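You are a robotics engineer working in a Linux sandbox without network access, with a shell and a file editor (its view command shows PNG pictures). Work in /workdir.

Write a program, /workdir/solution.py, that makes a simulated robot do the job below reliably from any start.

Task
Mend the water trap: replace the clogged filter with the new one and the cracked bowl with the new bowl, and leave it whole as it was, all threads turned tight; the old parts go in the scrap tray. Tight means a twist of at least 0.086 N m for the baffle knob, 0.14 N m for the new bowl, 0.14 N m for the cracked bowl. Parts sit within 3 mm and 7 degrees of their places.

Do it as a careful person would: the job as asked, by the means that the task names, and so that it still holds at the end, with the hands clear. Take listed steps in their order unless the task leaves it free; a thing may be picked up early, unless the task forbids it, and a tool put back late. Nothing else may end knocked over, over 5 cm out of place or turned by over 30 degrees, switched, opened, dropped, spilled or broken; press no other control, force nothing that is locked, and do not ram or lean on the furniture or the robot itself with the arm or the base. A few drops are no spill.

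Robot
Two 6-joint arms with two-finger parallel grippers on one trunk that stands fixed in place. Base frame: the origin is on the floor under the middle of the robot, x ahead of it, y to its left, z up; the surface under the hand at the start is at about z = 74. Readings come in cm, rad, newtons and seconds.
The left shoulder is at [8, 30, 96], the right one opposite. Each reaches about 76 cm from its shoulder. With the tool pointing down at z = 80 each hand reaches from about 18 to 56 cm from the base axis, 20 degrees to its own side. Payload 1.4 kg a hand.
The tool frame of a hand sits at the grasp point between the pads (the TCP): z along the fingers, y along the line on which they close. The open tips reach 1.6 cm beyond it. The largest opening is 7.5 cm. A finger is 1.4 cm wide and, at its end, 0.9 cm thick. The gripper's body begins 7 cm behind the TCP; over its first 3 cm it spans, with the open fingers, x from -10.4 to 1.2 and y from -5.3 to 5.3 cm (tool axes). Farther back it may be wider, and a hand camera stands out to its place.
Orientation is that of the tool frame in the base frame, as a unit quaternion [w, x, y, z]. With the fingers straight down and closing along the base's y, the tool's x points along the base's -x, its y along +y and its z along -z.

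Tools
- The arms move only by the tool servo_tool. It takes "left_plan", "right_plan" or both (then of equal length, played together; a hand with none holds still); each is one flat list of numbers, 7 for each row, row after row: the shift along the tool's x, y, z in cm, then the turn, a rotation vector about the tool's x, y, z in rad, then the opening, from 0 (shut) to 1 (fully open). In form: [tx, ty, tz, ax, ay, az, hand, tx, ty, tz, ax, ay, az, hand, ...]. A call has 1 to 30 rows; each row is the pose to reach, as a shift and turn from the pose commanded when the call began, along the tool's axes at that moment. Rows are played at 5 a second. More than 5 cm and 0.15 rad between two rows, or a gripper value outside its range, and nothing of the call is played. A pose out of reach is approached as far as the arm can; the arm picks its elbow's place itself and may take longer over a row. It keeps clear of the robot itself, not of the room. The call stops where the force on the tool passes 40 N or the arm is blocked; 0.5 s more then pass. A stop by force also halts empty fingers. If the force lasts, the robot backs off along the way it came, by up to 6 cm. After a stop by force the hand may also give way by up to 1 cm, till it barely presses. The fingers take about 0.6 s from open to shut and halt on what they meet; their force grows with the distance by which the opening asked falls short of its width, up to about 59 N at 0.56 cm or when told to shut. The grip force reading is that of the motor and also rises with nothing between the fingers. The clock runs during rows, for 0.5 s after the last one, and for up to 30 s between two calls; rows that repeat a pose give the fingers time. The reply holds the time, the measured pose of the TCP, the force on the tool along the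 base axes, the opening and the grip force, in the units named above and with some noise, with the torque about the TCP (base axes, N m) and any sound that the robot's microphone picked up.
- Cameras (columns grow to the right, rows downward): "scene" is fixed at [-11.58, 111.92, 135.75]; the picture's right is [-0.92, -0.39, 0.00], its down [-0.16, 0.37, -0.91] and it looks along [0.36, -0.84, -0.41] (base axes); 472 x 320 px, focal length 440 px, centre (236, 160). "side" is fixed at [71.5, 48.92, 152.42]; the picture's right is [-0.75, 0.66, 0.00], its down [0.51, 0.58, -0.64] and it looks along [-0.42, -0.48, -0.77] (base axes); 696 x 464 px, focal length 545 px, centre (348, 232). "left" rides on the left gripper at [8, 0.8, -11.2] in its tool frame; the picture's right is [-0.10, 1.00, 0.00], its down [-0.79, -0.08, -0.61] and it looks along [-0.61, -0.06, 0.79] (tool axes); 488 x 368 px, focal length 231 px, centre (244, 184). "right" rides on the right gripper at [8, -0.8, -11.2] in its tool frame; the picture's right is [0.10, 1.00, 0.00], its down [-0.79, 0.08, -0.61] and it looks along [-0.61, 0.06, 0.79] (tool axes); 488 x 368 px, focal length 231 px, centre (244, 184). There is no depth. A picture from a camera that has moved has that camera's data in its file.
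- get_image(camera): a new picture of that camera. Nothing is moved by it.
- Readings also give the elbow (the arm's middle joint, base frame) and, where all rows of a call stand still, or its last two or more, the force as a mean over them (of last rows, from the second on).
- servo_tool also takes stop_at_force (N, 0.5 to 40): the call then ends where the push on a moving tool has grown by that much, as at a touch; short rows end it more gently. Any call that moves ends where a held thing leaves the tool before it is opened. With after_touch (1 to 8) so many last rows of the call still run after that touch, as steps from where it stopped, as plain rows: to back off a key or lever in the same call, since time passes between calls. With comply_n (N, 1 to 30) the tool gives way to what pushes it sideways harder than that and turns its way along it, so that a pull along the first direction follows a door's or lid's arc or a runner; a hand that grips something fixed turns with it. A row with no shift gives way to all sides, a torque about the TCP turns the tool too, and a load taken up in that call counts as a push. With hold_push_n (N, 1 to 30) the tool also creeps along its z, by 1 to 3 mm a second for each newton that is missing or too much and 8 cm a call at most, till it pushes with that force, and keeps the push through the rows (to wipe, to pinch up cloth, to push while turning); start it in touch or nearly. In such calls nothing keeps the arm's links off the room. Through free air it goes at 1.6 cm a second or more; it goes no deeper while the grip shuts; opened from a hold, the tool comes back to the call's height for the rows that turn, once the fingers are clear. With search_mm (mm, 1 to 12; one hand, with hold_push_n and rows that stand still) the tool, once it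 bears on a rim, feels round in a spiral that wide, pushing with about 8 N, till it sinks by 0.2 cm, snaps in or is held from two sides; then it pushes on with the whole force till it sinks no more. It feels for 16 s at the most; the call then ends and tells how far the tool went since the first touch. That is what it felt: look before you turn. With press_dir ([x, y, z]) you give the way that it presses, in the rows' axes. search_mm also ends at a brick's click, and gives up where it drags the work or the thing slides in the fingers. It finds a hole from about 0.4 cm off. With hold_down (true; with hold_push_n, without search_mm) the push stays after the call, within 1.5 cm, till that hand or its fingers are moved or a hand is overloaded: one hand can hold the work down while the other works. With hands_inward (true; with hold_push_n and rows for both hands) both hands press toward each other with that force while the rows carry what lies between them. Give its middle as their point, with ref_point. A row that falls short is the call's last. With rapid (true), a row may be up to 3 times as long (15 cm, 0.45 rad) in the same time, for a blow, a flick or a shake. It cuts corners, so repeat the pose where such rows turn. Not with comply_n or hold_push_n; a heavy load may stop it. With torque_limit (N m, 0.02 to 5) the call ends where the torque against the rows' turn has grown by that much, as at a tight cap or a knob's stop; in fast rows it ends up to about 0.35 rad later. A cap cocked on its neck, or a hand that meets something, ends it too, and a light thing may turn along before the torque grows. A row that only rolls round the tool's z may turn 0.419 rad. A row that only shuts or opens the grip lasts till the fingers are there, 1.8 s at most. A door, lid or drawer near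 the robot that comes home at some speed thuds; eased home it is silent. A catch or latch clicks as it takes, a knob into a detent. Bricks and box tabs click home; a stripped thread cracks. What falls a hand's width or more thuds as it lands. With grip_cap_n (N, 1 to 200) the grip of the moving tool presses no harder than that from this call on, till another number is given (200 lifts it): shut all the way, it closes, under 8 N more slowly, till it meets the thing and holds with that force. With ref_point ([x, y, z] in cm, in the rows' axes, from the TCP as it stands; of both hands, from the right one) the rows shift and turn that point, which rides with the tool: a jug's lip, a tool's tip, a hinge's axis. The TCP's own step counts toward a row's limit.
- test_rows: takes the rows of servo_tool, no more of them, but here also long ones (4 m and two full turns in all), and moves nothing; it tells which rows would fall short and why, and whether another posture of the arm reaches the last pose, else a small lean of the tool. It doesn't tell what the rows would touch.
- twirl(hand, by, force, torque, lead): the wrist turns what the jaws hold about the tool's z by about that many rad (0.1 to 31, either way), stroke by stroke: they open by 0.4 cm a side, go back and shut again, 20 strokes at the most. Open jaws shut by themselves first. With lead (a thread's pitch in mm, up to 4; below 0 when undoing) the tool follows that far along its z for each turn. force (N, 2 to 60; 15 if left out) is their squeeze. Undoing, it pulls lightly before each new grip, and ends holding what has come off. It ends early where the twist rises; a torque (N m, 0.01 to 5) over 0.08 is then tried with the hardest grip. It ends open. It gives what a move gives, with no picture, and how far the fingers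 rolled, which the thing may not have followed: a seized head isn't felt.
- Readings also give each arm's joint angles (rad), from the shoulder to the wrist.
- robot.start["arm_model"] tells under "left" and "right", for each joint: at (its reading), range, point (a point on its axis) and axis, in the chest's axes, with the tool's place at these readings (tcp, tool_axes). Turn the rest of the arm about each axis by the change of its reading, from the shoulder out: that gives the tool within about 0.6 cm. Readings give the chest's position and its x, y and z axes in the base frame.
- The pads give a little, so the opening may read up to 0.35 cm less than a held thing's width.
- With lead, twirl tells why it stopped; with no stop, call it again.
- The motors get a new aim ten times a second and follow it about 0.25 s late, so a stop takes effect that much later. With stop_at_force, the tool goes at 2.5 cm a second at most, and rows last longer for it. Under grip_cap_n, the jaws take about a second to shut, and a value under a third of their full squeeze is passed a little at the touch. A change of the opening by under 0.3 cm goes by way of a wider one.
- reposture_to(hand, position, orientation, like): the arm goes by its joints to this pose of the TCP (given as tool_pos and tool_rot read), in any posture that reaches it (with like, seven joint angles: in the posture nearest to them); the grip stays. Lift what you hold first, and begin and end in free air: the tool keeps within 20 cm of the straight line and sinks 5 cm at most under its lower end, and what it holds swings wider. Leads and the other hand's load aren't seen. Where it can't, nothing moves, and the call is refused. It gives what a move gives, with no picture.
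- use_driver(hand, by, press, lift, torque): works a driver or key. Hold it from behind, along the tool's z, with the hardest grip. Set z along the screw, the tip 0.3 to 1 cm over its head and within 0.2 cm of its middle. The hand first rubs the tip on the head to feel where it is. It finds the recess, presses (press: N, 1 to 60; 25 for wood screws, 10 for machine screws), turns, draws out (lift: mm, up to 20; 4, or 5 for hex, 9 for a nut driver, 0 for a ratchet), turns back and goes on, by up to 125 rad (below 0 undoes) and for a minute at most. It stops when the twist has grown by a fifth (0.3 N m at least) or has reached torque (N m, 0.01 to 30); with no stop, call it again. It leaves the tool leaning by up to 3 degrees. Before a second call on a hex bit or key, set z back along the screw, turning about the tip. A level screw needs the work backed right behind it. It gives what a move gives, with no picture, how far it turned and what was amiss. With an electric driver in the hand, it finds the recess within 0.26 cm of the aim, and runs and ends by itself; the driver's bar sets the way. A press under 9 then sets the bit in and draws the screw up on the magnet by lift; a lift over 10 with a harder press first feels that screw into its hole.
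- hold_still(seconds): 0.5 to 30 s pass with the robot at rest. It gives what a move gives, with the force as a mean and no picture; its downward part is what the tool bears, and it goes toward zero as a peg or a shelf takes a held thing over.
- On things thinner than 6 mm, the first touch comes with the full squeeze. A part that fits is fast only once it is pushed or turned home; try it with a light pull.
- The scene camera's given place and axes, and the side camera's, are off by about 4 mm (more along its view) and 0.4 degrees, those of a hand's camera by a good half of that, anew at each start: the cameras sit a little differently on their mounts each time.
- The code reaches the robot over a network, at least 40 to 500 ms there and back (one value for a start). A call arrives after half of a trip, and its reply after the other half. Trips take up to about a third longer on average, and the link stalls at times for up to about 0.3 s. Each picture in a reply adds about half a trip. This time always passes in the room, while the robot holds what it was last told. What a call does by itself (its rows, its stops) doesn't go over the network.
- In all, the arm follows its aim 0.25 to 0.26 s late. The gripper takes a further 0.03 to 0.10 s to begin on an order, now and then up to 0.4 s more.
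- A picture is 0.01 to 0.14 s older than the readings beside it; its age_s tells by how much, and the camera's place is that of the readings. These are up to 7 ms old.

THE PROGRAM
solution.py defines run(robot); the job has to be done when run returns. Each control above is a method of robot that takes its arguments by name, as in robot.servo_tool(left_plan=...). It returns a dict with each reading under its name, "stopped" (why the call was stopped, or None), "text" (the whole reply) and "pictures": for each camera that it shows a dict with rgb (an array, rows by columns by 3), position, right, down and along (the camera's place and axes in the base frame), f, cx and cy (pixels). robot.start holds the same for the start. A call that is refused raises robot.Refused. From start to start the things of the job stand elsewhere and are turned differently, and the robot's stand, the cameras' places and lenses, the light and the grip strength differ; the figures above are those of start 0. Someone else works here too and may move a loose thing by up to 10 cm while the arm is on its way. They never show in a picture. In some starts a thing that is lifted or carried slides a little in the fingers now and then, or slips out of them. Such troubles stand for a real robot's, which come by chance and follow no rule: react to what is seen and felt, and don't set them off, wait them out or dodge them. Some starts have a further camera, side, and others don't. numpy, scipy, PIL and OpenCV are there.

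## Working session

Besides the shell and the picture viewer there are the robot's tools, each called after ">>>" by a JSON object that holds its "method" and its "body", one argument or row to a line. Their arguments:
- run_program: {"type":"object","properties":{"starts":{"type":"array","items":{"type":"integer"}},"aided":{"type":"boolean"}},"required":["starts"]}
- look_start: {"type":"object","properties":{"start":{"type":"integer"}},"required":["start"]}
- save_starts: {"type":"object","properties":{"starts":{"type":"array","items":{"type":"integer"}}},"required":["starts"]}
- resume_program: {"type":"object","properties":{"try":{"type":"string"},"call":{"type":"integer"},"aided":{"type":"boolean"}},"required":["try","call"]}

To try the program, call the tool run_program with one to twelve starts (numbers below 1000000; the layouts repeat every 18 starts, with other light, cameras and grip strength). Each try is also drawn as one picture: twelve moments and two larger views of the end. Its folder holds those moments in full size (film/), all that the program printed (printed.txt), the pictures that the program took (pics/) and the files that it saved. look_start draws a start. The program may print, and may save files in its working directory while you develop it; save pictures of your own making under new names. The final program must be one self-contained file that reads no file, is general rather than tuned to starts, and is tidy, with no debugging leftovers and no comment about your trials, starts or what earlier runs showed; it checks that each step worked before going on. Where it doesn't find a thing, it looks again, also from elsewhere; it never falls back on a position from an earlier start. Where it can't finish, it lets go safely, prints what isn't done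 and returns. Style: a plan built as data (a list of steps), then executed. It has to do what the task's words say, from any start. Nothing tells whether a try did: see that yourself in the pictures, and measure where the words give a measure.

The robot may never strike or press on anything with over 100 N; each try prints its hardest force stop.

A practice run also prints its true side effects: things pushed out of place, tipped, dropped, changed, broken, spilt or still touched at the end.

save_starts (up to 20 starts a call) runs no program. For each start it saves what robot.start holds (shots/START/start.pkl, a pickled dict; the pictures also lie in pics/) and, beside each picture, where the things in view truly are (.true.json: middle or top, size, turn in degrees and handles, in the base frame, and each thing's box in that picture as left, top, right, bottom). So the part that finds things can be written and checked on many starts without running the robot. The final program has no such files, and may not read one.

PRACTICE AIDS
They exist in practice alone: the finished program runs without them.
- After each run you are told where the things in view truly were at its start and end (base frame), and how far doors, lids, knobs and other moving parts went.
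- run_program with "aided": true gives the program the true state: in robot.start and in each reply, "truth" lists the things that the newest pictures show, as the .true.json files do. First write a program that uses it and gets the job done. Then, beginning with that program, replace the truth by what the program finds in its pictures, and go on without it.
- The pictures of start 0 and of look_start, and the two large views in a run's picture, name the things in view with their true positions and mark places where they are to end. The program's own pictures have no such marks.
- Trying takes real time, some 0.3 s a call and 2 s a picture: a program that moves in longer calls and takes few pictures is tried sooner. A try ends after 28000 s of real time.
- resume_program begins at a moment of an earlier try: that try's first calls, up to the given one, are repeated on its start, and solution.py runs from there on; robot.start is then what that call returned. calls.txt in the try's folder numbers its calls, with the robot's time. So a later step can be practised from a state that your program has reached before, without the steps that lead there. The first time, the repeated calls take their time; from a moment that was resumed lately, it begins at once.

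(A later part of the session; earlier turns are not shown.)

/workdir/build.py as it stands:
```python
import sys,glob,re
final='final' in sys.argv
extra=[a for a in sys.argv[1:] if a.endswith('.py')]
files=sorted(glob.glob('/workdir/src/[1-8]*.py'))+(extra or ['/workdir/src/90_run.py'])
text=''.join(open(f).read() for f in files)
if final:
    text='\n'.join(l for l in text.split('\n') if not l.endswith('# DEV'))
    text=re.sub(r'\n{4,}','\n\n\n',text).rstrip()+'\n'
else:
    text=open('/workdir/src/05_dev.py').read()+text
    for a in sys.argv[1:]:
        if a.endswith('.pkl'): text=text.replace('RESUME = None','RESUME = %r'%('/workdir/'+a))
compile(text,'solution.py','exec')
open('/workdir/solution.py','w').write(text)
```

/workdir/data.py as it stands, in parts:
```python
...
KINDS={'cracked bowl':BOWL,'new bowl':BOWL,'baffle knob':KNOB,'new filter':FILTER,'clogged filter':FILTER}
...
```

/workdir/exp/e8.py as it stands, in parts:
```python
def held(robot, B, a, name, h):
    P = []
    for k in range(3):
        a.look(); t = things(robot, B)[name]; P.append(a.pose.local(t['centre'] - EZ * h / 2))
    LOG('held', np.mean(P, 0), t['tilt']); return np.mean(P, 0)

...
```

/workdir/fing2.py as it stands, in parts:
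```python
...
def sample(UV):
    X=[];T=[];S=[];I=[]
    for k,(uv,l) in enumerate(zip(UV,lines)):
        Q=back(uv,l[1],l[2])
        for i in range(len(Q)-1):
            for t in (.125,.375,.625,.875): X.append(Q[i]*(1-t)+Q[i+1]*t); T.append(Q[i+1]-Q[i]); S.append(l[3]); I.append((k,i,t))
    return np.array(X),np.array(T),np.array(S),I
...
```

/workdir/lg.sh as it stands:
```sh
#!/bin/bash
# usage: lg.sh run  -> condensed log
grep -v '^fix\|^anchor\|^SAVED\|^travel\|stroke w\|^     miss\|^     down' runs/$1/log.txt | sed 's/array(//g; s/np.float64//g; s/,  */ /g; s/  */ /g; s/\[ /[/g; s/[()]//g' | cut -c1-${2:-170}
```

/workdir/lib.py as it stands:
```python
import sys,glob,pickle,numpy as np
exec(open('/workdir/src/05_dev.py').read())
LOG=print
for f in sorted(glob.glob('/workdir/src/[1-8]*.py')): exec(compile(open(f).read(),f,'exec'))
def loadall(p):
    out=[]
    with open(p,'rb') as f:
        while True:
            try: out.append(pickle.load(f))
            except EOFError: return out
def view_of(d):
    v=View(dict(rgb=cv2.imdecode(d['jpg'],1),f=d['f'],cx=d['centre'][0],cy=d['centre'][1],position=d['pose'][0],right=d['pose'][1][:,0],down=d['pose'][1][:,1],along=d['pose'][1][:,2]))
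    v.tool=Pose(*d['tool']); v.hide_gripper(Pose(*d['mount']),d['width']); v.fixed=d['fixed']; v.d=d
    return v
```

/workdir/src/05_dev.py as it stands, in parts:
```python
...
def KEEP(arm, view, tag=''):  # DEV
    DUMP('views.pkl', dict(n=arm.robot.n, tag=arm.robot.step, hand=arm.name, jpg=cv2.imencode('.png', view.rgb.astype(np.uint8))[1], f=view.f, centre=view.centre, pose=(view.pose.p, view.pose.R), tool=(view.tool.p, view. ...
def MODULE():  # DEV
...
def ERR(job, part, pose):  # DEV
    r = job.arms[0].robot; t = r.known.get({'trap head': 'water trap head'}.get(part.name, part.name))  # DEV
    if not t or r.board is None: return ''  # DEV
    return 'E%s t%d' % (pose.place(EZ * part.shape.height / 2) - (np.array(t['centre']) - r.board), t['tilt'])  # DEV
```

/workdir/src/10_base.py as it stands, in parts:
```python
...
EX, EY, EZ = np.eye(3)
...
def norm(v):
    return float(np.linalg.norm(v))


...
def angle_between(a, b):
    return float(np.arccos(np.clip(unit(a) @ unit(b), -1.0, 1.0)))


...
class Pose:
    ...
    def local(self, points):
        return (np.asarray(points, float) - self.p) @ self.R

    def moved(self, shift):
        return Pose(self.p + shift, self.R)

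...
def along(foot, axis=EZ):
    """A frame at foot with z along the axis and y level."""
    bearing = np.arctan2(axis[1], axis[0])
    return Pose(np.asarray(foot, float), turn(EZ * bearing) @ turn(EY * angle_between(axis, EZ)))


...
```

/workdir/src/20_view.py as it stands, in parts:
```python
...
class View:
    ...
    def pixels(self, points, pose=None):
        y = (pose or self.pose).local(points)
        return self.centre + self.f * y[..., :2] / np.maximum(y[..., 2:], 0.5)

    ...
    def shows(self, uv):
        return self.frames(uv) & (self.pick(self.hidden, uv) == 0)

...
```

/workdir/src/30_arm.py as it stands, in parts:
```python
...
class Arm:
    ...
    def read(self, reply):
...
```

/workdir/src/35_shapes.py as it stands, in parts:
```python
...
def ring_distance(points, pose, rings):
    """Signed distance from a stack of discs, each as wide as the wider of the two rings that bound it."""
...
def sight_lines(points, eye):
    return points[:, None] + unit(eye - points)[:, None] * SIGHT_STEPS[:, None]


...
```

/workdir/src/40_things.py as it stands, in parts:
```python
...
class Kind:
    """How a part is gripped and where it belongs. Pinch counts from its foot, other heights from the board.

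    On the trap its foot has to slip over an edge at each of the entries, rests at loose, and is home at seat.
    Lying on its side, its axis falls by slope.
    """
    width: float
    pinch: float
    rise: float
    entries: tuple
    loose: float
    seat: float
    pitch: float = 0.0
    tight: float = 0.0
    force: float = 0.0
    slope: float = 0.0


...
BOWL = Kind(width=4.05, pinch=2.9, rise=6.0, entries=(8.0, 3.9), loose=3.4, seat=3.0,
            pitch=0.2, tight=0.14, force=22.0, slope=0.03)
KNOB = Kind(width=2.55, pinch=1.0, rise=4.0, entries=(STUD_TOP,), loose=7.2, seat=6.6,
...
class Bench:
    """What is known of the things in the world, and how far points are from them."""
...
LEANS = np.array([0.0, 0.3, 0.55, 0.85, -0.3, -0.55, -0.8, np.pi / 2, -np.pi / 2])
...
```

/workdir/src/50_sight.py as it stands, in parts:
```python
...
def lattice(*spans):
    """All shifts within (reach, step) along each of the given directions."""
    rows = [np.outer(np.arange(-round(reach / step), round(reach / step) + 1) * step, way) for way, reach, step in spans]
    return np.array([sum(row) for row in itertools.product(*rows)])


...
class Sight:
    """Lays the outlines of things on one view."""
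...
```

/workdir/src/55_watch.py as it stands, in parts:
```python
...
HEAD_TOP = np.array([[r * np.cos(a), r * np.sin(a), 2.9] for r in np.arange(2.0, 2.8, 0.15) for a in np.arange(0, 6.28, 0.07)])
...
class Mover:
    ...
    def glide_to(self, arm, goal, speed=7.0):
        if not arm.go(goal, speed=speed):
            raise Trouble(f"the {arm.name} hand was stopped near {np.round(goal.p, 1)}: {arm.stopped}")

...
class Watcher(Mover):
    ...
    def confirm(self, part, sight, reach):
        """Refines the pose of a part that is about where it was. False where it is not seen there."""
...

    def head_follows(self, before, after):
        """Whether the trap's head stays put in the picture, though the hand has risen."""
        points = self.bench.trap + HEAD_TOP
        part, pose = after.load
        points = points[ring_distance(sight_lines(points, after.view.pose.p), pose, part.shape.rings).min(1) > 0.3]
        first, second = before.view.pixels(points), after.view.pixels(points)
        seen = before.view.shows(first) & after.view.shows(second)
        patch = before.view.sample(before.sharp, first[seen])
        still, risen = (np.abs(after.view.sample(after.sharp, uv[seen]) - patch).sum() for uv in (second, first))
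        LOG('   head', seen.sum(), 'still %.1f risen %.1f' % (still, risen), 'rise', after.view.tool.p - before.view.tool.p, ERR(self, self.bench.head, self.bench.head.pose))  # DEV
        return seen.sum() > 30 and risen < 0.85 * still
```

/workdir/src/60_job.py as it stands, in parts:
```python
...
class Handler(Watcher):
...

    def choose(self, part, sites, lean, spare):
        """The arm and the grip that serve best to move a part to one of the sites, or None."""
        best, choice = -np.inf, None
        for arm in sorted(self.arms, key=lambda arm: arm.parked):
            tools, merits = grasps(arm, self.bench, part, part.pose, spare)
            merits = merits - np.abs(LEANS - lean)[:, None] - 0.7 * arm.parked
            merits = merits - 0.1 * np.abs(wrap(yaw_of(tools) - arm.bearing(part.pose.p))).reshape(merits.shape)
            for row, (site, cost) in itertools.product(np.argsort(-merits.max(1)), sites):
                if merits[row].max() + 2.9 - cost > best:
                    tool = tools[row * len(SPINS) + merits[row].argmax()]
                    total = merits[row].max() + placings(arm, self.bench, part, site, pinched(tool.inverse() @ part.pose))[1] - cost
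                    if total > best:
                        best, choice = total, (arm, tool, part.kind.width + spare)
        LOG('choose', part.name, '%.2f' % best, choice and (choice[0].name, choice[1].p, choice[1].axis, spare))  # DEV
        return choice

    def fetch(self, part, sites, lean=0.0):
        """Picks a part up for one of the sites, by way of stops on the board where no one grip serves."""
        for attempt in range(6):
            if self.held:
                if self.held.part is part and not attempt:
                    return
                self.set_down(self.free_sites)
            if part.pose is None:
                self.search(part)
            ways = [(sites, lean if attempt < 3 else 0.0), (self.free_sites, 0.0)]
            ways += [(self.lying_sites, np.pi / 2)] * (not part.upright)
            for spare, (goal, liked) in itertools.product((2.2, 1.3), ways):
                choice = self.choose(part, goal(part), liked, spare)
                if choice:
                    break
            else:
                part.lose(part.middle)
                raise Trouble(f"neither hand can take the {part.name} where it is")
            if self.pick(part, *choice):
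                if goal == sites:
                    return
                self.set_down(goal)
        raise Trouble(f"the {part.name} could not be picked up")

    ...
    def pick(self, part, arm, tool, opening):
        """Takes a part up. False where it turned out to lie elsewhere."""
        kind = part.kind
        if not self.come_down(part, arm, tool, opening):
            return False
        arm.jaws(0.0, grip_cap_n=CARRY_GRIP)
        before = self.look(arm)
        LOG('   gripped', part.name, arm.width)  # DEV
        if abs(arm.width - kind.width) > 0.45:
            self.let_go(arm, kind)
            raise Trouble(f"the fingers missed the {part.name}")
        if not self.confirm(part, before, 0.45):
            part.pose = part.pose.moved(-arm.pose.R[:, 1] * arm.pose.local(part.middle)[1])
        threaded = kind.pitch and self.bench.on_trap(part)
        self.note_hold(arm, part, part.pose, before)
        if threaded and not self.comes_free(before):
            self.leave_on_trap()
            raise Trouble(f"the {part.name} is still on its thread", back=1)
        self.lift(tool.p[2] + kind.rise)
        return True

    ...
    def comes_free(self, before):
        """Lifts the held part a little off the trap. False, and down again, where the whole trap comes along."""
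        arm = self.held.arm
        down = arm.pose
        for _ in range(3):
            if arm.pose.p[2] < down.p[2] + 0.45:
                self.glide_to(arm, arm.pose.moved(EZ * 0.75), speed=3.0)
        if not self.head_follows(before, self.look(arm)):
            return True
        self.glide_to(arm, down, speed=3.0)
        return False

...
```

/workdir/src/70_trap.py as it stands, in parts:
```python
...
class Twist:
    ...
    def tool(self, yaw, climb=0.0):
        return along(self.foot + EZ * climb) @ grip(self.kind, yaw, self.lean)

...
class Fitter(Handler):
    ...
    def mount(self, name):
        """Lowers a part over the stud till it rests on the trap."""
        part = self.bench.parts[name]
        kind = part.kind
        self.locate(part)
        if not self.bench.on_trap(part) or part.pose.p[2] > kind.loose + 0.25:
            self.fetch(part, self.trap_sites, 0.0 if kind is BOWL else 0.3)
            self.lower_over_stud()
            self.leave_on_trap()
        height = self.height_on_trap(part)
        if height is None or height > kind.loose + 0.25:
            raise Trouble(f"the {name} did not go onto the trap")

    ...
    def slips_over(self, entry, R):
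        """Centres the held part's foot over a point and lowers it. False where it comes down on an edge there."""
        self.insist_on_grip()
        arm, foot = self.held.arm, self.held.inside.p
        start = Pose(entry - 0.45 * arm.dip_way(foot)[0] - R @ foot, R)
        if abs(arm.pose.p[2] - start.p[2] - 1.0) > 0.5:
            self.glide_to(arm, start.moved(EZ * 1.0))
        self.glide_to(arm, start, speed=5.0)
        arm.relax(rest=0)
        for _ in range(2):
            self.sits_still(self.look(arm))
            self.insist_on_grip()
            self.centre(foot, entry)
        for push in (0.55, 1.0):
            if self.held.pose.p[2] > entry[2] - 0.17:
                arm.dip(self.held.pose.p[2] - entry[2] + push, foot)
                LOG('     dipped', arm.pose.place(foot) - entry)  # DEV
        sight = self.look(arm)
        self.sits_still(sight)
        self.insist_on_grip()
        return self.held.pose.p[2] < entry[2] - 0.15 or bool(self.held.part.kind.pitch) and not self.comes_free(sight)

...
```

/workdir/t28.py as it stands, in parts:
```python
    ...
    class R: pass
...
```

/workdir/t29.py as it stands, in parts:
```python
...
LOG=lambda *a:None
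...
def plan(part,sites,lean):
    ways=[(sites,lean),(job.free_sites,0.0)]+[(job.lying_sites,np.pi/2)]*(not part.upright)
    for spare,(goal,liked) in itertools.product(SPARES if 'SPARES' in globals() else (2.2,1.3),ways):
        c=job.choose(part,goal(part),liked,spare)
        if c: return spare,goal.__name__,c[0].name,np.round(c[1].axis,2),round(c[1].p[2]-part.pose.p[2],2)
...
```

```bash
cd /workdir && cat > t30.py <<'EOF'
from data import *
def head_rise(bench,before,after,load):
    points = bench.trap + HEAD_TOP
    part, pose = load
    points = points[ring_distance(sight_lines(points, after.view.pose.p), pose, part.shape.rings).min(1) > 0.3]
    points = points[before.view.shows(before.view.pixels(points)) & after.view.shows(after.view.pixels(points)) & after.view.shows(after.view.pixels(points+EZ*0.6))]
    patch = before.view.sample(before.sharp, before.view.pixels(points))
    shifts = lattice((EZ,0.7,0.05),(after.view.pose.R[:,0],0.15,0.05))+EZ*0.5
    mis = np.abs(after.view.sample(after.sharp, after.view.pixels(points+shifts[:,None]))-patch).mean((1,2))
    still=np.abs(after.view.sample(after.sharp, after.view.pixels(points))-patch).mean()
    return len(points),shifts[mis.argmin()],mis.min(),still
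for run in ['029_start6','029_start0','029_start4','029_start16','028_start13','027_start13','025_start1','025_start7','023_start1','023_start3']:
    V=loadall(f'runs/{run}/views.pkl')
    for a,b in zip(V,V[1:]):
        dz=b['tool'][0][2]-a['tool'][0][2]
        if a['hand']!=b['hand'] or not 0.2<dz<1.4 or norm(a['tool'][0][:2]-[-5,1.5])>1.2 or abs(a['width']-b['width'])>0.1 or angle_between(a['tool'][1][:,0],b['tool'][1][:,0])>0.1: continue
        T=[{t['name']:t for t in d['truth'] if 'centre' in t} for d in (a,b)]
        name=[n for n in ('cracked bowl','new bowl','baffle knob') if n in T[1] and abs(KINDS[n].width-a['width'])<0.2 and norm((np.array(T[1][n]['centre'])-b['true_board'])[:2]-[-5,1.5])<1]
        if not name or 'water trap head' not in T[0] or 'water trap head' not in T[1]: continue
        bench=Bench(); bench.head.pose=along([-5,1.5,0]); part=bench.parts[name[0]]
        pose=along(np.array(T[1][name[0]]['centre'])-b['true_board']-EZ*part.shape.height/2)
        s=[Sight(view_of(d),np.array([60.,60,60]),bench) for d in (a,b)]
        n,sh,m,st=head_rise(bench,s[0],s[1],(part,pose))
        print(run,a['n'],name[0],'hand %.2f'%dz,'true head %.1f'%(T[1]['water trap head']['centre'][2]-T[0]['water trap head']['centre'][2]),'| n',n,sh,'min %.3f still %.3f'%(m,st))
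EOF
python3 t30.py
```

```text
029_start6 61 cracked bowl hand 0.67 true head 0.6 | n 213 [-0.05  0.01  0.65] min 0.072 still 0.388
029_start6 72 cracked bowl hand 0.46 true head 0.0 | n 184 [0. 0. 0.] min 0.072 still 0.072
029_start6 165 baffle knob hand 0.88 true head 0.0 | n 440 [ 0.    0.   -0.05] min 0.136 still 0.139
029_start6 265 baffle knob hand 0.61 true head 0.0 | n 540 [0. 0. 0.] min 0.053 still 0.053
029_start6 276 baffle knob hand 0.50 true head 0.0 | n 540 [0. 0. 0.] min 0.044 still 0.044
029_start6 308 baffle knob hand 0.65 true head 0.0 | n 540 [0. 0. 0.] min 0.066 still 0.066
029_start6 342 baffle knob hand 0.71 true head 0.0 | n 540 [0. 0. 0.] min 0.070 still 0.070
029_start6 393 baffle knob hand 0.28 true head 0.6 | n 276 [0.   0.   0.65] min 0.049 still 0.102
029_start0 59 cracked bowl hand 0.52 true head 0.0 | n 200 [0. 0. 0.] min 0.079 still 0.079
029_start0 145 baffle knob hand 0.60 true head -0.1 | n 410 [0.   0.   0.05] min 0.068 still 0.068
029_start4 60 cracked bowl hand 0.44 true head 0.0 | n 186 [0. 0. 0.] min 0.061 still 0.061
029_start4 153 baffle knob hand 0.65 true head -0.1 | n 423 [0. 0. 0.] min 0.056 still 0.056
029_start16 60 cracked bowl hand 0.41 true head 0.4 | n 164 [0.  0.  0.4] min 0.031 still 0.183
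029_start16 71 cracked bowl hand 0.49 true head 0.0 | n 134 [0. 0. 0.] min 0.056 still 0.056
029_start16 164 baffle knob hand 0.80 true head -0.1 | n 402 [0. 0. 0.] min 0.046 still 0.046
028_start13 146 cracked bowl hand 0.63 true head 0.0 | n 229 [ 0.    0.   -0.05] min 0.079 still 0.084
028_start13 335 baffle knob hand 0.60 true head 0.0 | n 387 [0.  0.  0.1] min 0.154 still 0.157
027_start13 84 cracked bowl hand 0.74 true head 0.0 | n 201 [ 0.    0.   -0.05] min 0.072 still 0.074
027_start13 229 baffle knob hand 0.52 true head -0.1 | n 426 [ 0.    0.   -0.05] min 0.081 still 0.082
025_start1 69 cracked bowl hand 0.52 true head 0.0 | n 209 [0.   0.   0.15] min 0.130 still 0.142
025_start7 70 cracked bowl hand 0.64 true head 0.0 | n 197 [0. 0. 0.] min 0.051 still 0.051
023_start1 69 cracked bowl hand 0.46 true head 0.0 | n 175 [0.   0.   0.05] min 0.135 still 0.137
023_start1 163 baffle knob hand 0.80 true head -0.1 | n 394 [0.   0.   0.05] min 0.057 still 0.060
023_start3 70 cracked bowl hand 0.77 true head 0.0 | n 187 [0. 0. 0.] min 0.033 still 0.033
023_start3 164 baffle knob hand 0.81 true head 0.0 | n 409 [0. 0. 0.] min 0.059 still 0.059
```

```bash
cd /workdir && python3 - <<'EOF'
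p='src/55_watch.py'; s=open(p).read()
old=s[s.index('    def head_follows(self, before, after):'):]
new='''    def head_follows(self, before, after):
        """Whether the trap's head has risen from one sight to the next."""
        points, (part, pose) = self.bench.trap + HEAD_TOP, after.load
        clear = ring_distance(sight_lines(points, after.view.pose.p), pose, part.shape.rings).min(1) > 0.3
        for sight, rise in ((before, 0.0), (after, 0.0), (after, 0.6)):
            clear &= sight.view.shows(sight.view.pixels(points + EZ * rise))
        if clear.sum() < 30:
            return False
        patch = before.view.sample(before.sharp, before.view.pixels(points[clear]))
        shifts = lattice((EZ, 0.7, 0.05), (after.view.pose.R[:, 0], 0.15, 0.05)) + EZ * 0.5
        misfit = np.abs(after.view.sample(after.sharp, after.view.pixels(points[clear] + shifts[:, None])) - patch).mean((1, 2))
        LOG('   head', clear.sum(), shifts[misfit.argmin()], 'risen %.3f still %.3f' % (misfit[shifts[:, 2] > 0.22].min(), misfit[shifts[:, 2] < 0.22].min()), 'rise', after.view.tool.p - before.view.tool.p, ERR(self, self.bench.head, self.bench.head.pose))  # DEV
        return shifts[misfit.argmin(), 2] > 0.22
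'''
s=s.replace(old,new); open(p,'w').write(s)

p='src/60_job.py'; s=open(p).read()
s=s.replace('''        for _ in range(3):
            if arm.pose.p[2] < down.p[2] + 0.45:
                self.glide_to(arm, arm.pose.moved(EZ * 0.75), speed=3.0)
''','''        for rise in (0.75, 1.1, 1.45, 1.8):
            if arm.pose.p[2] < down.p[2] + 0.45:
                self.glide_to(arm, down.moved(EZ * rise), speed=3.0)
''')
s=s.replace('''        if not self.confirm(part, before, 0.45):
            part.pose = part.pose.moved(-arm.pose.R[:, 1] * arm.pose.local(part.middle)[1])
''','''        squeezed = part.pose = part.pose.moved(-arm.pose.R[:, 1] * arm.pose.local(part.middle)[1])
        if self.confirm(part, before, 0.15) and norm(part.pose.p - squeezed.p) > 0.25:
            part.pose = squeezed
''')
s=s.replace('''    def choose(self, part, sites, lean, spare):
        """The arm and the grip that serve best to move a part to one of the sites, or None."""''','''    def choose(self, part, sites, lean, leeway, spare):
        """The arm and the grip that serve best to move a part to one of the sites, or None."""''')
s=s.replace('''            merits = merits - np.abs(LEANS - lean)[:, None] - 0.7 * arm.parked
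''','''            off = np.abs(LEANS - lean)[:, None]
            merits = np.where(off > leeway, -np.inf, merits - off - 0.7 * arm.parked)
''')
s=s.replace('''    def fetch(self, part, sites, lean=0.0):
        """Picks a part up for one of the sites, by way of stops on the board where no one grip serves."""''','''    def fetch(self, part, sites, lean=0.0, leeway=np.pi):
        """Picks a part up for one of the sites with about this lean, by way of the board where no one grip serves."""''')
s=s.replace('''            ways = [(sites, lean if attempt < 3 else 0.0), (self.free_sites, 0.0)]
            ways += [(self.lying_sites, np.pi / 2)] * (not part.upright)
            for spare, (goal, liked) in itertools.product((2.2, 1.3), ways):
                choice = self.choose(part, goal(part), liked, spare)
''','''            ways = [(sites, lean, leeway if attempt < 3 else np.pi), (self.free_sites, 0.0, np.pi)]
            ways += [(self.lying_sites, np.pi / 2, np.pi)] * (not part.upright)
            for spare, (goal, *liked) in itertools.product((2.2, 1.3), ways):
                choice = self.choose(part, goal(part), *liked, spare)
''')
open(p,'w').write(s)

p='src/70_trap.py'; s=open(p).read()
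s=s.replace("self.fetch(part, self.trap_sites, 0.0 if kind is BOWL else 0.3)","self.fetch(part, self.trap_sites, 0.0 if kind is BOWL else 0.3, 0.35)")
s=s.replace("if self.held.pose.p[2] > entry[2] - 0.17:","if self.held.pose.p[2] > entry[2] - 0.26:")
s=s.replace("return self.held.pose.p[2] < entry[2] - 0.15 or","return self.held.pose.p[2] < entry[2] - 0.24 or")
open(p,'w').write(s)
EOF
sed -i 's/ways=\[(sites,lean),(job.free_sites,0.0)\]+\[(job.lying_sites,np.pi\/2)\]/ways=[(sites,lean,0.35),(job.free_sites,0.0,4)]+[(job.lying_sites,np.pi\/2,4)]/; s/(goal,liked) in/(goal,*liked) in/; s/goal(part),liked,spare/goal(part),*liked,spare/' t29.py && python3 t29.py | sed 's/np.float64//g; s/array//g'
```

```text
0 (2.2, 'trap_sites', 'left', ([-0.26, -0.15, -0.96]), (2.26)) (2.2, 'trap_sites', 'left', ([ 0.,  0., -1.]), (3.75)) 1.0s
1 (2.2, 'trap_sites', 'left', ([-0.26, -0.45, -0.85]), (2.2)) (2.2, 'trap_sites', 'left', ([ 0.,  0., -1.]), (3.75)) 1.0s
2 (2.2, 'free_sites', 'left', ([-0.62, -0.36, -0.7 ]), (1.88)) (2.2, 'trap_sites', 'left', ([ 0.,  0., -1.]), (3.75)) 1.4s
3 (2.2, 'trap_sites', 'left', ([-0.26, -0.15, -0.96]), (2.26)) (2.2, 'trap_sites', 'left', ([ 0.26, -0.15, -0.96]), (3.67)) 1.2s
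4 (2.2, 'trap_sites', 'left', ([ 0.21,  0.21, -0.96]), (2.26)) (2.2, 'trap_sites', 'left', ([ 0.,  0., -1.]), (3.75)) 1.2s
5 (2.2, 'trap_sites', 'left', ([-0.08, -0.29, -0.96]), (2.26)) (2.2, 'trap_sites', 'left', ([ 0.,  0., -1.]), (3.75)) 0.9s
6 (2.2, 'trap_sites', 'left', ([ 0.26,  0.15, -0.96]), (2.26)) (2.2, 'trap_sites', 'left', ([ 0.,  0., -1.]), (3.75)) 1.2s
7 (2.2, 'trap_sites', 'left', ([-0.08, -0.29, -0.96]), (2.26)) (2.2, 'trap_sites', 'left', ([ 0.29, -0.08, -0.96]), (3.67)) 1.7s
8 (2.2, 'trap_sites', 'left', ([-0.29,  0.08, -0.96]), (2.26)) (2.2, 'trap_sites', 'left', ([ 0.,  0., -1.]), (3.75)) 1.2s
9 (2.2, 'trap_sites', 'left', ([ 0.,  0., -1.]), (2.25)) (2.2, 'trap_sites', 'left', ([ 0.,  0., -1.]), (3.75)) 1.4s
10 (2.2, 'trap_sites', 'left', ([-0.08, -0.29, -0.96]), (2.26)) (2.2, 'free_sites', 'left', ([ 0.45, -0.26, -0.85]), (3.55)) 2.4s
11 (2.2, 'trap_sites', 'left', ([-0.26, -0.15, -0.96]), (2.26)) (2.2, 'trap_sites', 'left', ([ 0.,  0., -1.]), (3.75)) 0.9s
12 (2.2, 'trap_sites', 'left', ([-0.21, -0.21, -0.96]), (2.26)) (2.2, 'trap_sites', 'left', ([ 0.,  0., -1.]), (3.75)) 1.0s
13 (2.2, 'trap_sites', 'left', ([-0.08, -0.29, -0.96]), (2.26)) (2.2, 'trap_sites', 'left', ([ 0.,  0., -1.]), (3.75)) 0.8s
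14 (2.2, 'trap_sites', 'left', ([-0.26, -0.45, -0.85]), (2.3)) (2.2, 'trap_sites', 'left', ([ 0.,  0., -1.]), (3.75)) 0.6s
15 (2.2, 'trap_sites', 'left', ([ 0.,  0., -1.]), (2.25)) (2.2, 'trap_sites', 'left', ([ 0.,  0., -1.]), (3.75)) 1.2s
16 (1.3, 'trap_sites', 'left', ([-0.08, -0.29, -0.96]), (2.91)) (2.2, 'trap_sites', 'left', ([ 0.,  0., -1.]), (3.75)) 1.3s
17 (2.2, 'trap_sites', 'left', ([-0.  , -0.3 , -0.96]), (2.26)) (2.2, 'trap_sites', 'left', ([ 0.,  0., -1.]), (3.75)) 1.1s
```

```bash
cd /workdir && ./lg.sh 029_start6 150 | awk '/===== 10/{c=1} c' | grep -v 'spot .* None None' | head -50
```

```text
===== 10 put the new bowl on the trap
choose new bowl 3.56 'left' [-13.57 26.31 1.66] [0.02 -0.68 -0.73] 2.2
no fix left pw 0.00
 confirm new bowl q 0.54 shown 0.81 [0.02 -0.48 -0.18] 'E[0.04 -0.38 -0.2 ] t92'
no fix left pw 0.00
 confirm new bowl q 0.56 shown 1.00 [0.03 -0.03 -0.07] 'E[0.09 -0.42 -0.08] t92'
no fix left pw 0.00
 confirm new bowl q 0.46 shown 1.00 [0.03 0.07 -0.01] 'E[0.12 -0.34 0.01] t92'
no fix left pw 0.00
 gripped new bowl 4.09
 confirm new bowl q 0.53 shown 1.00 [-0.15 0.1 -0.02] 'E[0.08 -0.24 0.04] t92'
no fix left pw 0.00
 in hand new bowl q 0.50 of 0.50 shift 0.01 err E[-0.01 -0.42 0.02] t92 w 4.09
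 in hand new bowl q 0.37 of 0.50 shift 0.04 err E[0.05 -0.02 0.03] t1 w 4.09
 in hand new bowl q 0.39 of 0.50 shift 0.04 err E[0.07 -0.01 -0. ] t1 w 4.09
 in hand new bowl q 0.40 of 0.50 shift 0.04 err E[0.01 -0.07 -0.05] t1 w 4.09
 dipped [-0.06 0.08 -0.34]
 in hand new bowl q 0.37 of 0.50 shift 0.04 err E[0.05 -0.09 0.01] t1 w 4.09
 in hand new bowl q 0.36 of 0.50 shift 0.04 err E[0.02 -0.01 -0.02] t1 w 4.09
 in hand new bowl q 0.37 of 0.50 shift 0.05 err E[0.04 -0.03 0. ] t1 w 4.09
 dipped [-0.07 0.04 -0.46]
 in hand new bowl q 0.42 of 0.50 shift 0.05 err E[0.02 -0.04 0.03] t1 w 4.09
 gauge new bowl q 0.56 shown 2.00 [-0.01 0.06 3.48] [-0. -0.] 'E[0.08 -0.07 0.05] t0'
===== 11 screw the new bowl tight
strokes left -0.1 -2.613164599345062 1.4368354006549238
 [601 servo_tool t=1464] stopped in row 5 left hand: the torque grew by the amount asked; the commanded pose is now the measured one []
 [608 servo_tool t=1480] stopped in row 16 left hand: the torque grew by the amount asked; the commanded pose is now the measured one []
 gauge new bowl q 0.50 shown 2.00 [0.05 -0.02 3.06] [-0. -0.] 'E[0.02 0. 0.04] t0'
===== 12 check that the old parts are in the tray
search scrap tray [-4.61 -13.17 1.2 ]
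spot scrap tray 0.52 [-4.41 -13.12 -0.14] [-0. -0.01 1. ] E[0.09 -0.13 -0.14] t0
===== 13 take the hands clear
```

```bash
cd /workdir && python3 - <<'EOF'
p='src/40_things.py'; s=open(p).read()
s=s.replace('''    Lying on its side, its axis falls by slope.
''','''    It is put there with the lean, give or take the leeway. Lying on its side, its axis falls by slope.
''')
s=s.replace('''    slope: float = 0.0
''','''    lean: float = 0.3
    leeway: float = 0.35
    slope: float = 0.0
''')
s=s.replace("force=22.0, slope=0.03)","force=22.0, lean=0.0, leeway=np.pi, slope=0.03)")
open(p,'w').write(s)
p='src/70_trap.py'; s=open(p).read()
s=s.replace("self.fetch(part, self.trap_sites, 0.0 if kind is BOWL else 0.3, 0.35)","self.fetch(part, self.trap_sites, kind.lean, kind.leeway)")
open(p,'w').write(s)
p='src/05_dev.py'; s=open(p).read()
s=s.replace("cv2.imencode('.png', view.rgb.astype(np.uint8))[1]","cv2.imencode('.jpg', view.rgb.astype(np.uint8), [cv2.IMWRITE_JPEG_QUALITY, 97, cv2.IMWRITE_JPEG_SAMPLING_FACTOR, cv2.IMWRITE_JPEG_SAMPLING_FACTOR_444])[1]")
open(p,'w').write(s)
EOF
python3 -c "import cv2; print(cv2.IMWRITE_JPEG_SAMPLING_FACTOR_444)"; python3 build.py
```

```text
1118481
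```

>>> {"method": "run_program", "body": {
  "starts": [16,2,10,1,5,14],
  "aided": true
}}

```text
start 16: the program ran to its end; ended at 1173 s after 438 calls; force stops 0; side effects: none; picture: runs/031_start16/film.png
truly, at the start (base frame, cm): new filter middle [22.9, 14.7, 75.2], turned -39.0 degrees; new bowl middle [26.4, 5.6, 78.6], turned -175.0 degrees; cracked bowl middle [35.5, 6.5, 81.6], turned -90.0 degrees; scrap tray top [36.0, -8.0, 75.4], turned -90.0 degrees; scrap tray middle [36.0, -8.0, 76.2], turned -90.0 degrees; water trap head middle [35.0, 6.5, 78.7], turned -90.0 degrees; repair board middle [40.5, 5.0, 75.0], turned -90.0 degrees; trap leaflet middle [69.5, 5.0, 87.3], turned -90.0 degrees
truly, at the end (base frame, cm): swirl vane middle [35.5, 6.5, 78.6], turned -91.0 degrees; new filter middle [35.5, 6.5, 80.4], turned -62.0 degrees; baffle knob middle [35.5, 6.5, 82.3], turned -9.0 degrees; new bowl middle [35.5, 6.5, 81.6], turned -176.0 degrees; clogged filter middle [38.6, -8.2, 76.6], turned -15.0 degrees; cracked bowl middle [34.7, -8.6, 79.0], turned -19.0 degrees; scrap tray top [36.0, -8.0, 75.4], turned -90.0 degrees; water trap head middle [35.0, 6.5, 78.7], turned -91.0 degrees; scrap tray middle [36.0, -8.0, 76.2], turned -90.0 degrees
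The water trap is mended.

start 2: the program ran to its end; ended at 1298 s after 488 calls; force stops 0; side effects: none; picture: runs/031_start2/film.png
truly, at the start (base frame, cm): new filter middle [22.1, -6.9, 76.2], turned -167.0 degrees; new bowl middle [37.3, -4.5, 78.6], turned 55.0 degrees; cracked bowl middle [30.5, -3.5, 81.6], turned -90.0 degrees; scrap tray top [31.0, -18.0, 75.4], turned -90.0 degrees; water trap head middle [30.0, -3.5, 78.7], turned -90.0 degrees; repair board middle [35.5, -5.0, 75.0], turned -90.0 degrees; scrap tray middle [31.0, -18.0, 76.2], turned -90.0 degrees; trap leaflet middle [66.3, -5.6, 87.3], turned -91.0 degrees
truly, at the end (base frame, cm): swirl vane middle [30.6, -3.5, 78.6], turned -92.0 degrees; new filter middle [30.5, -3.5, 80.4], turned 177.0 degrees; baffle knob middle [30.5, -3.5, 82.3], turned -49.0 degrees; new bowl middle [30.5, -3.5, 81.6], turned 26.0 degrees; clogged filter middle [33.6, -18.1, 76.6], turned -90.0 degrees; cracked bowl middle [27.3, -18.0, 79.0], turned 53.0 degrees; scrap tray top [31.0, -18.0, 75.4], turned -90.0 degrees; scrap tray middle [31.0, -18.0, 76.2], turned -90.0 degrees; water trap head middle [30.1, -3.5, 78.7], turned -91.0 degrees
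The water trap is mended.

start 10: the program ran to its end; ended at 1868 s after 776 calls; force stops 0; side effects: none; picture: runs/031_start10/film.png
truly, at the start (base frame, cm): new filter middle [52.6, 8.3, 76.2], turned -35.0 degrees; new bowl middle [56.5, 0.7, 78.6], turned -156.0 degrees; cracked bowl middle [45.5, -8.5, 81.6], turned -90.0 degrees; scrap tray top [46.0, -23.0, 75.4], turned -90.0 degrees; scrap tray middle [46.0, -23.0, 76.2], turned -90.0 degrees; water trap head middle [45.0, -8.5, 78.7], turned -90.0 degrees; repair board middle [50.5, -10.0, 75.0], turned -90.0 degrees
truly, at the end (base frame, cm): swirl vane middle [45.5, -8.5, 78.6], turned -90.0 degrees; new filter middle [45.5, -8.5, 80.4], turned 150.0 degrees; baffle knob middle [45.5, -8.5, 82.3], turned -12.0 degrees; new bowl middle [45.5, -8.5, 81.6], turned -118.0 degrees; clogged filter middle [43.0, -23.0, 76.6], turned -179.0 degrees; cracked bowl middle [50.0, -22.9, 79.0], turned 155.0 degrees; scrap tray top [46.0, -23.0, 75.4], turned -90.0 degrees; scrap tray middle [46.0, -23.0, 76.2], turned -90.0 degrees
Trouble while trying to put the new filter on the stud: the new filter did not go onto the trap
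Trouble while trying to put the new bowl on the trap: the new bowl slid in the fingers and needs a new grip
Trouble while trying to put the new bowl on the trap: the new bowl does not go over the stud
The water trap is mended.

start 1: the program ran to its end; ended at 1165 s after 441 calls; force stops 0; side effects: none; picture: runs/031_start1/film.png
truly, at the start (base frame, cm): new filter middle [22.4, 21.4, 76.2], turned 140.0 degrees; new bowl middle [42.8, 12.6, 78.6], turned -15.0 degrees; cracked bowl middle [30.5, 6.5, 81.6], turned -90.0 degrees; scrap tray top [31.0, -8.0, 75.4], turned -90.0 degrees; water trap head middle [30.0, 6.5, 78.7], turned -90.0 degrees; scrap tray middle [31.0, -8.0, 76.2], turned -90.0 degrees; repair board middle [35.5, 5.0, 75.0], turned -90.0 degrees; trap leaflet middle [63.8, 4.2, 87.3], turned -95.0 degrees
truly, at the end (base frame, cm): new filter middle [30.5, 6.5, 80.4], turned 138.0 degrees; baffle knob middle [30.5, 6.5, 82.3], turned 1.0 degrees; new bowl middle [30.5, 6.5, 81.6], turned -46.0 degrees; clogged filter middle [28.7, -9.8, 76.6], turned -134.0 degrees; cracked bowl middle [35.7, -7.2, 79.0], turned -152.0 degrees; scrap tray top [31.0, -8.0, 75.4], turned -90.0 degrees; scrap tray middle [31.0, -8.0, 76.2], turned -90.0 degrees; water trap head middle [30.1, 6.5, 78.7], turned -91.0 degrees
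The water trap is mended.

start 5: the program ran to its end; ended at 1224 s after 463 calls; force stops 0; side effects: none; picture: runs/031_start5/film.png
truly, at the start (base frame, cm): new filter middle [40.0, 33.7, 75.2], turned 122.0 degrees; new bowl middle [36.4, 21.1, 78.6], turned -33.0 degrees; cracked bowl middle [40.5, 11.5, 81.6], turned -90.0 degrees; scrap tray top [41.0, -3.0, 75.4], turned -90.0 degrees; scrap tray middle [41.0, -3.0, 76.2], turned -90.0 degrees; water trap head middle [40.0, 11.5, 78.7], turned -90.0 degrees; repair board middle [45.5, 10.0, 75.0], turned -90.0 degrees
truly, at the end (base frame, cm): swirl vane middle [40.5, 11.5, 78.6], turned -92.0 degrees; new filter middle [40.5, 11.5, 80.4], turned 118.0 degrees; baffle knob middle [40.5, 11.5, 82.3], turned 12.0 degrees; new bowl middle [40.5, 11.5, 81.6], turned -26.0 degrees; clogged filter middle [43.9, -2.7, 76.6], turned -29.0 degrees; cracked bowl middle [37.0, -2.9, 79.0], turned -159.0 degrees; scrap tray top [41.0, -3.0, 75.4], turned -90.0 degrees; water trap head middle [40.0, 11.5, 78.7], turned -91.0 degrees
The water trap is mended.

start 14: the program ran to its end; ended at 582 s after 228 calls; force stops 0; side effects: none; picture: runs/031_start14/film.png
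truly, at the start (base frame, cm): new filter middle [21.6, 27.6, 75.2], turned -87.0 degrees; new bowl middle [28.7, 23.0, 78.6], turned 38.0 degrees; cracked bowl middle [30.5, 6.5, 81.6], turned -90.0 degrees; scrap tray top [31.0, -8.0, 75.4], turned -90.0 degrees; water trap head middle [30.0, 6.5, 78.7], turned -90.0 degrees; scrap tray middle [31.0, -8.0, 76.2], turned -90.0 degrees; repair board middle [35.5, 5.0, 75.0], turned -90.0 degrees; trap leaflet middle [66.8, 4.8, 87.3], turned -86.0 degrees
truly, at the end (base frame, cm): swirl vane middle [30.5, 6.4, 78.6], turned -90.0 degrees; new filter middle [19.8, 35.2, 75.2], turned -87.0 degrees; baffle knob middle [35.4, 15.9, 75.7], turned 146.0 degrees; new bowl middle [28.7, 23.0, 78.6], turned 38.0 degrees; clogged filter middle [28.5, -9.3, 76.6], turned -119.0 degrees; cracked bowl middle [35.3, -7.7, 79.0], turned -114.0 degrees; scrap tray top [31.1, -8.0, 75.4], turned -90.0 degrees; scrap tray middle [31.1, -8.0, 76.2], turned -90.0 degrees; water trap head middle [30.0, 6.5, 78.7], turned -90.0 degrees
Trouble while trying to put the new filter on the stud: the left arm was stopped on its way: None
Trouble while trying to put the new filter on the stud: the left hand finds no clear way to [-10.   22.   14.5]
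Trouble while trying to put the new filter on the stud: the left hand finds no clear way to [-10.   22.   14.5]
Trouble while trying to put the new filter on the stud: the left hand finds no clear way to [-10.   22.   14.5]
Trouble while trying to put the new filter on the stud: the left hand finds no clear way to [-10.   22.   14.5]
Trouble while trying to put the new filter on the stud: the left hand finds no clear way to [-10.   22.   14.5]
Trouble while trying to put the new filter on the stud: the left hand finds no clear way to [-10.   22.   14.5]
Not done: put the new filter on the stud; put the baffle knob on the stud; screw the baffle knob tight; put the new bowl on the trap; screw the new bowl tight; check that the old parts are in the tray; take the hands clear
```

```bash
cd /workdir; awk '/===== 7/{c=1} c' runs/031_start14/log.txt | sed 's/array(//g; s/np.float64//g; s/,  */ /g; s/  */ /g' | cut -c1-260 | head -70
```

```text
===== 7 put the new filter on the stud
SAVED 7 at call 187 t=515 cpu 50
choose new filter 4.38 ('left' [-13.79 22.94 1.3 ]) [-0.26 -0.45 -0.85]) 2.2)
travel left [-13.79 22.94 10.5 ] yaw 1.0 lift 2 short 0.00
 [188 servo_tool t=522] None ["left hand out of reach approached as far as the arm can: row 22 (row 22: the arm would meet the robot's body; short by 0.4 cm and 0.017 rad)"]
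TROUBLE put the new filter on the stud the left arm was stopped on its way: None
===== 7 put the new filter on the stud
SAVED 7 at call 190 t=525 cpu 50
choose new filter 4.38 ('left' [-13.79 22.94 1.3 ]) [-0.26 -0.45 -0.85]) 2.2)
travel left [-13.79 22.94 10.5 ] yaw 1.0 lift 1 short 0.00
fix left pw 0.79 n 998 surprise 2 [ 0.12 0.07 -0.08] [ 0.19 -0.27 -0.07]
 confirm new filter q 1.00 shown 1.00 ([ 0.02 -0.03 -0.08]) 'E[-0.03 0.05 -0.08] t0')
spot scrap tray 0.00 None None
fix left pw 0.77 n 860 surprise 3 [ 0.03 0.03 -0.08] [ 0.12 -0.16 -0.04]
 confirm new filter q 0.99 shown 1.00 ([ 0.02 0.01 -0.15]) 'E[-0.02 0.05 -0.15] t0')
fix left pw 0.72 n 772 surprise 1 [ 0.01 -0.01 -0.03] [ 0.08 0.05 -0.02]
 confirm new filter q 0.98 shown 1.00 ([-0.02 0.01 -0.18]) 'E[-0.04 0.07 -0.18] t0')
choose new filter 4.35 ('left' [-13.78 22.94 1.3 ]) [-0.26 -0.45 -0.85]) 2.2)
travel left [-13.78 22.94 10.5 ] yaw 1.0 lift 1 short 0.00
fix left pw 0.79 n 981 surprise 1 [-0.01 0.04 -0.04] [0.01 0.04 0.1 ]
 confirm new filter q 1.00 shown 1.00 ([ 0. -0.01 -0.08]) 'E[-0.04 0.06 -0.08] t0')
spot scrap tray 0.00 None None
fix left pw 0.77 n 866 surprise 1 [ 0.01 0. -0.01] [ 0.05 -0.11 -0.06]
 confirm new filter q 0.06 shown 1.00 ([-0.68 0.4 0.01]) 'E[ 1.08 -7.13 0.01] t0')
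spot new filter 0.00 ([-12.72 27.8 -0.1 ]) [-0.84 0.54 0.04])) E[ 1.97 -1.76 -0.25] t0
search new filter [-13.94 22.66 0.2 ]
travel left [-9.99 22.04 14.5 ] yaw 0.8 lift 1 short 0.00
fix left pw 0.76 n 753 surprise 1 [-0.04 0.01 0. ] [-0.13 -0.03 0.05]
travel left [-9.99 22.04 14.5 ] yaw -1.4 lift 5 short -2.11
TROUBLE put the new filter on the stud the left hand finds no clear way to [-10. 22. 14.5]
===== 7 put the new filter on the stud
SAVED 7 at call 207 t=552 cpu 55
search new filter [-13.94 22.66 0.2 ]
travel left [-9.99 22.04 14.5 ] yaw 0.8 lift 1 short 0.00
fix left pw 0.77 n 701 surprise 6 [ 0.05 -0. 0.04] [ 0.02 -0.09 -0.05]
travel left [-9.99 22.04 14.5 ] yaw -1.4 lift 5 short -2.15
TROUBLE put the new filter on the stud the left hand finds no clear way to [-10. 22. 14.5]
===== 7 put the new filter on the stud
SAVED 7 at call 211 t=557 cpu 55
search new filter [-13.94 22.66 0.2 ]
travel left [-9.99 22.04 14.5 ] yaw 0.8 lift 1 short 0.00
fix left pw 0.79 n 719 surprise 2 [ 0.01 0.02 -0.03] [0. 0.08 0.07]
travel left [-9.99 22.04 14.5 ] yaw -1.4 lift 5 short -2.14
TROUBLE put the new filter on the stud the left hand finds no clear way to [-10. 22. 14.5]
===== 7 put the new filter on the stud
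SAVED 7 at call 215 t=562 cpu 56
search new filter [-13.94 22.66 0.2 ]
travel left [-9.99 22.04 14.5 ] yaw 0.8 lift 1 short 0.00
fix left pw 0.79 n 713 surprise 2 [-0.03 -0.02 -0. ] [ 0.02 0.01 -0.08]
travel left [-9.99 22.04 14.5 ] yaw -1.4 lift 5 short -2.14
TROUBLE put the new filter on the stud the left hand finds no clear way to [-10. 22. 14.5]
===== 7 put the new filter on the stud
SAVED 7 at call 219 t=566 cpu 57
search new filter [-13.94 22.66 0.2 ]
travel left [-9.99 22.04 14.5 ] yaw 0.8 lift 1 short 0.00
fix left pw 0.78 n 727 surprise 1 [-0.03 0.01 -0.01] [ 0.04 -0.04 -0. ]
travel left [-9.99 22.04 14.5 ] yaw -1.4 lift 5 short -2.13
TROUBLE put the new filter on the stud the left hand finds no clear way to [-10. 22. 14.5]
===== 7 put the new filter on the stud
SAVED 7 at call 223 t=571 cpu 58
search new filter [-13.94 22.66 0.2 ]
travel left [-9.99 22.04 14.5 ] yaw 0.8 lift 1 short 0.00
fix left pw 0.79 n 742 surprise 4 [-0.03 -0.01 0.01] [-0.06 0.1 0.05]
travel left [-9.99 22.04 14.5 ] yaw -1.4 lift 5 short -2.16
TROUBLE put the new filter on the stud the left hand finds no clear way to [-10. 22. 14.5]
travel left [-13.08 38.03 23. ] yaw -0.0 lift 5 short 0.00
```

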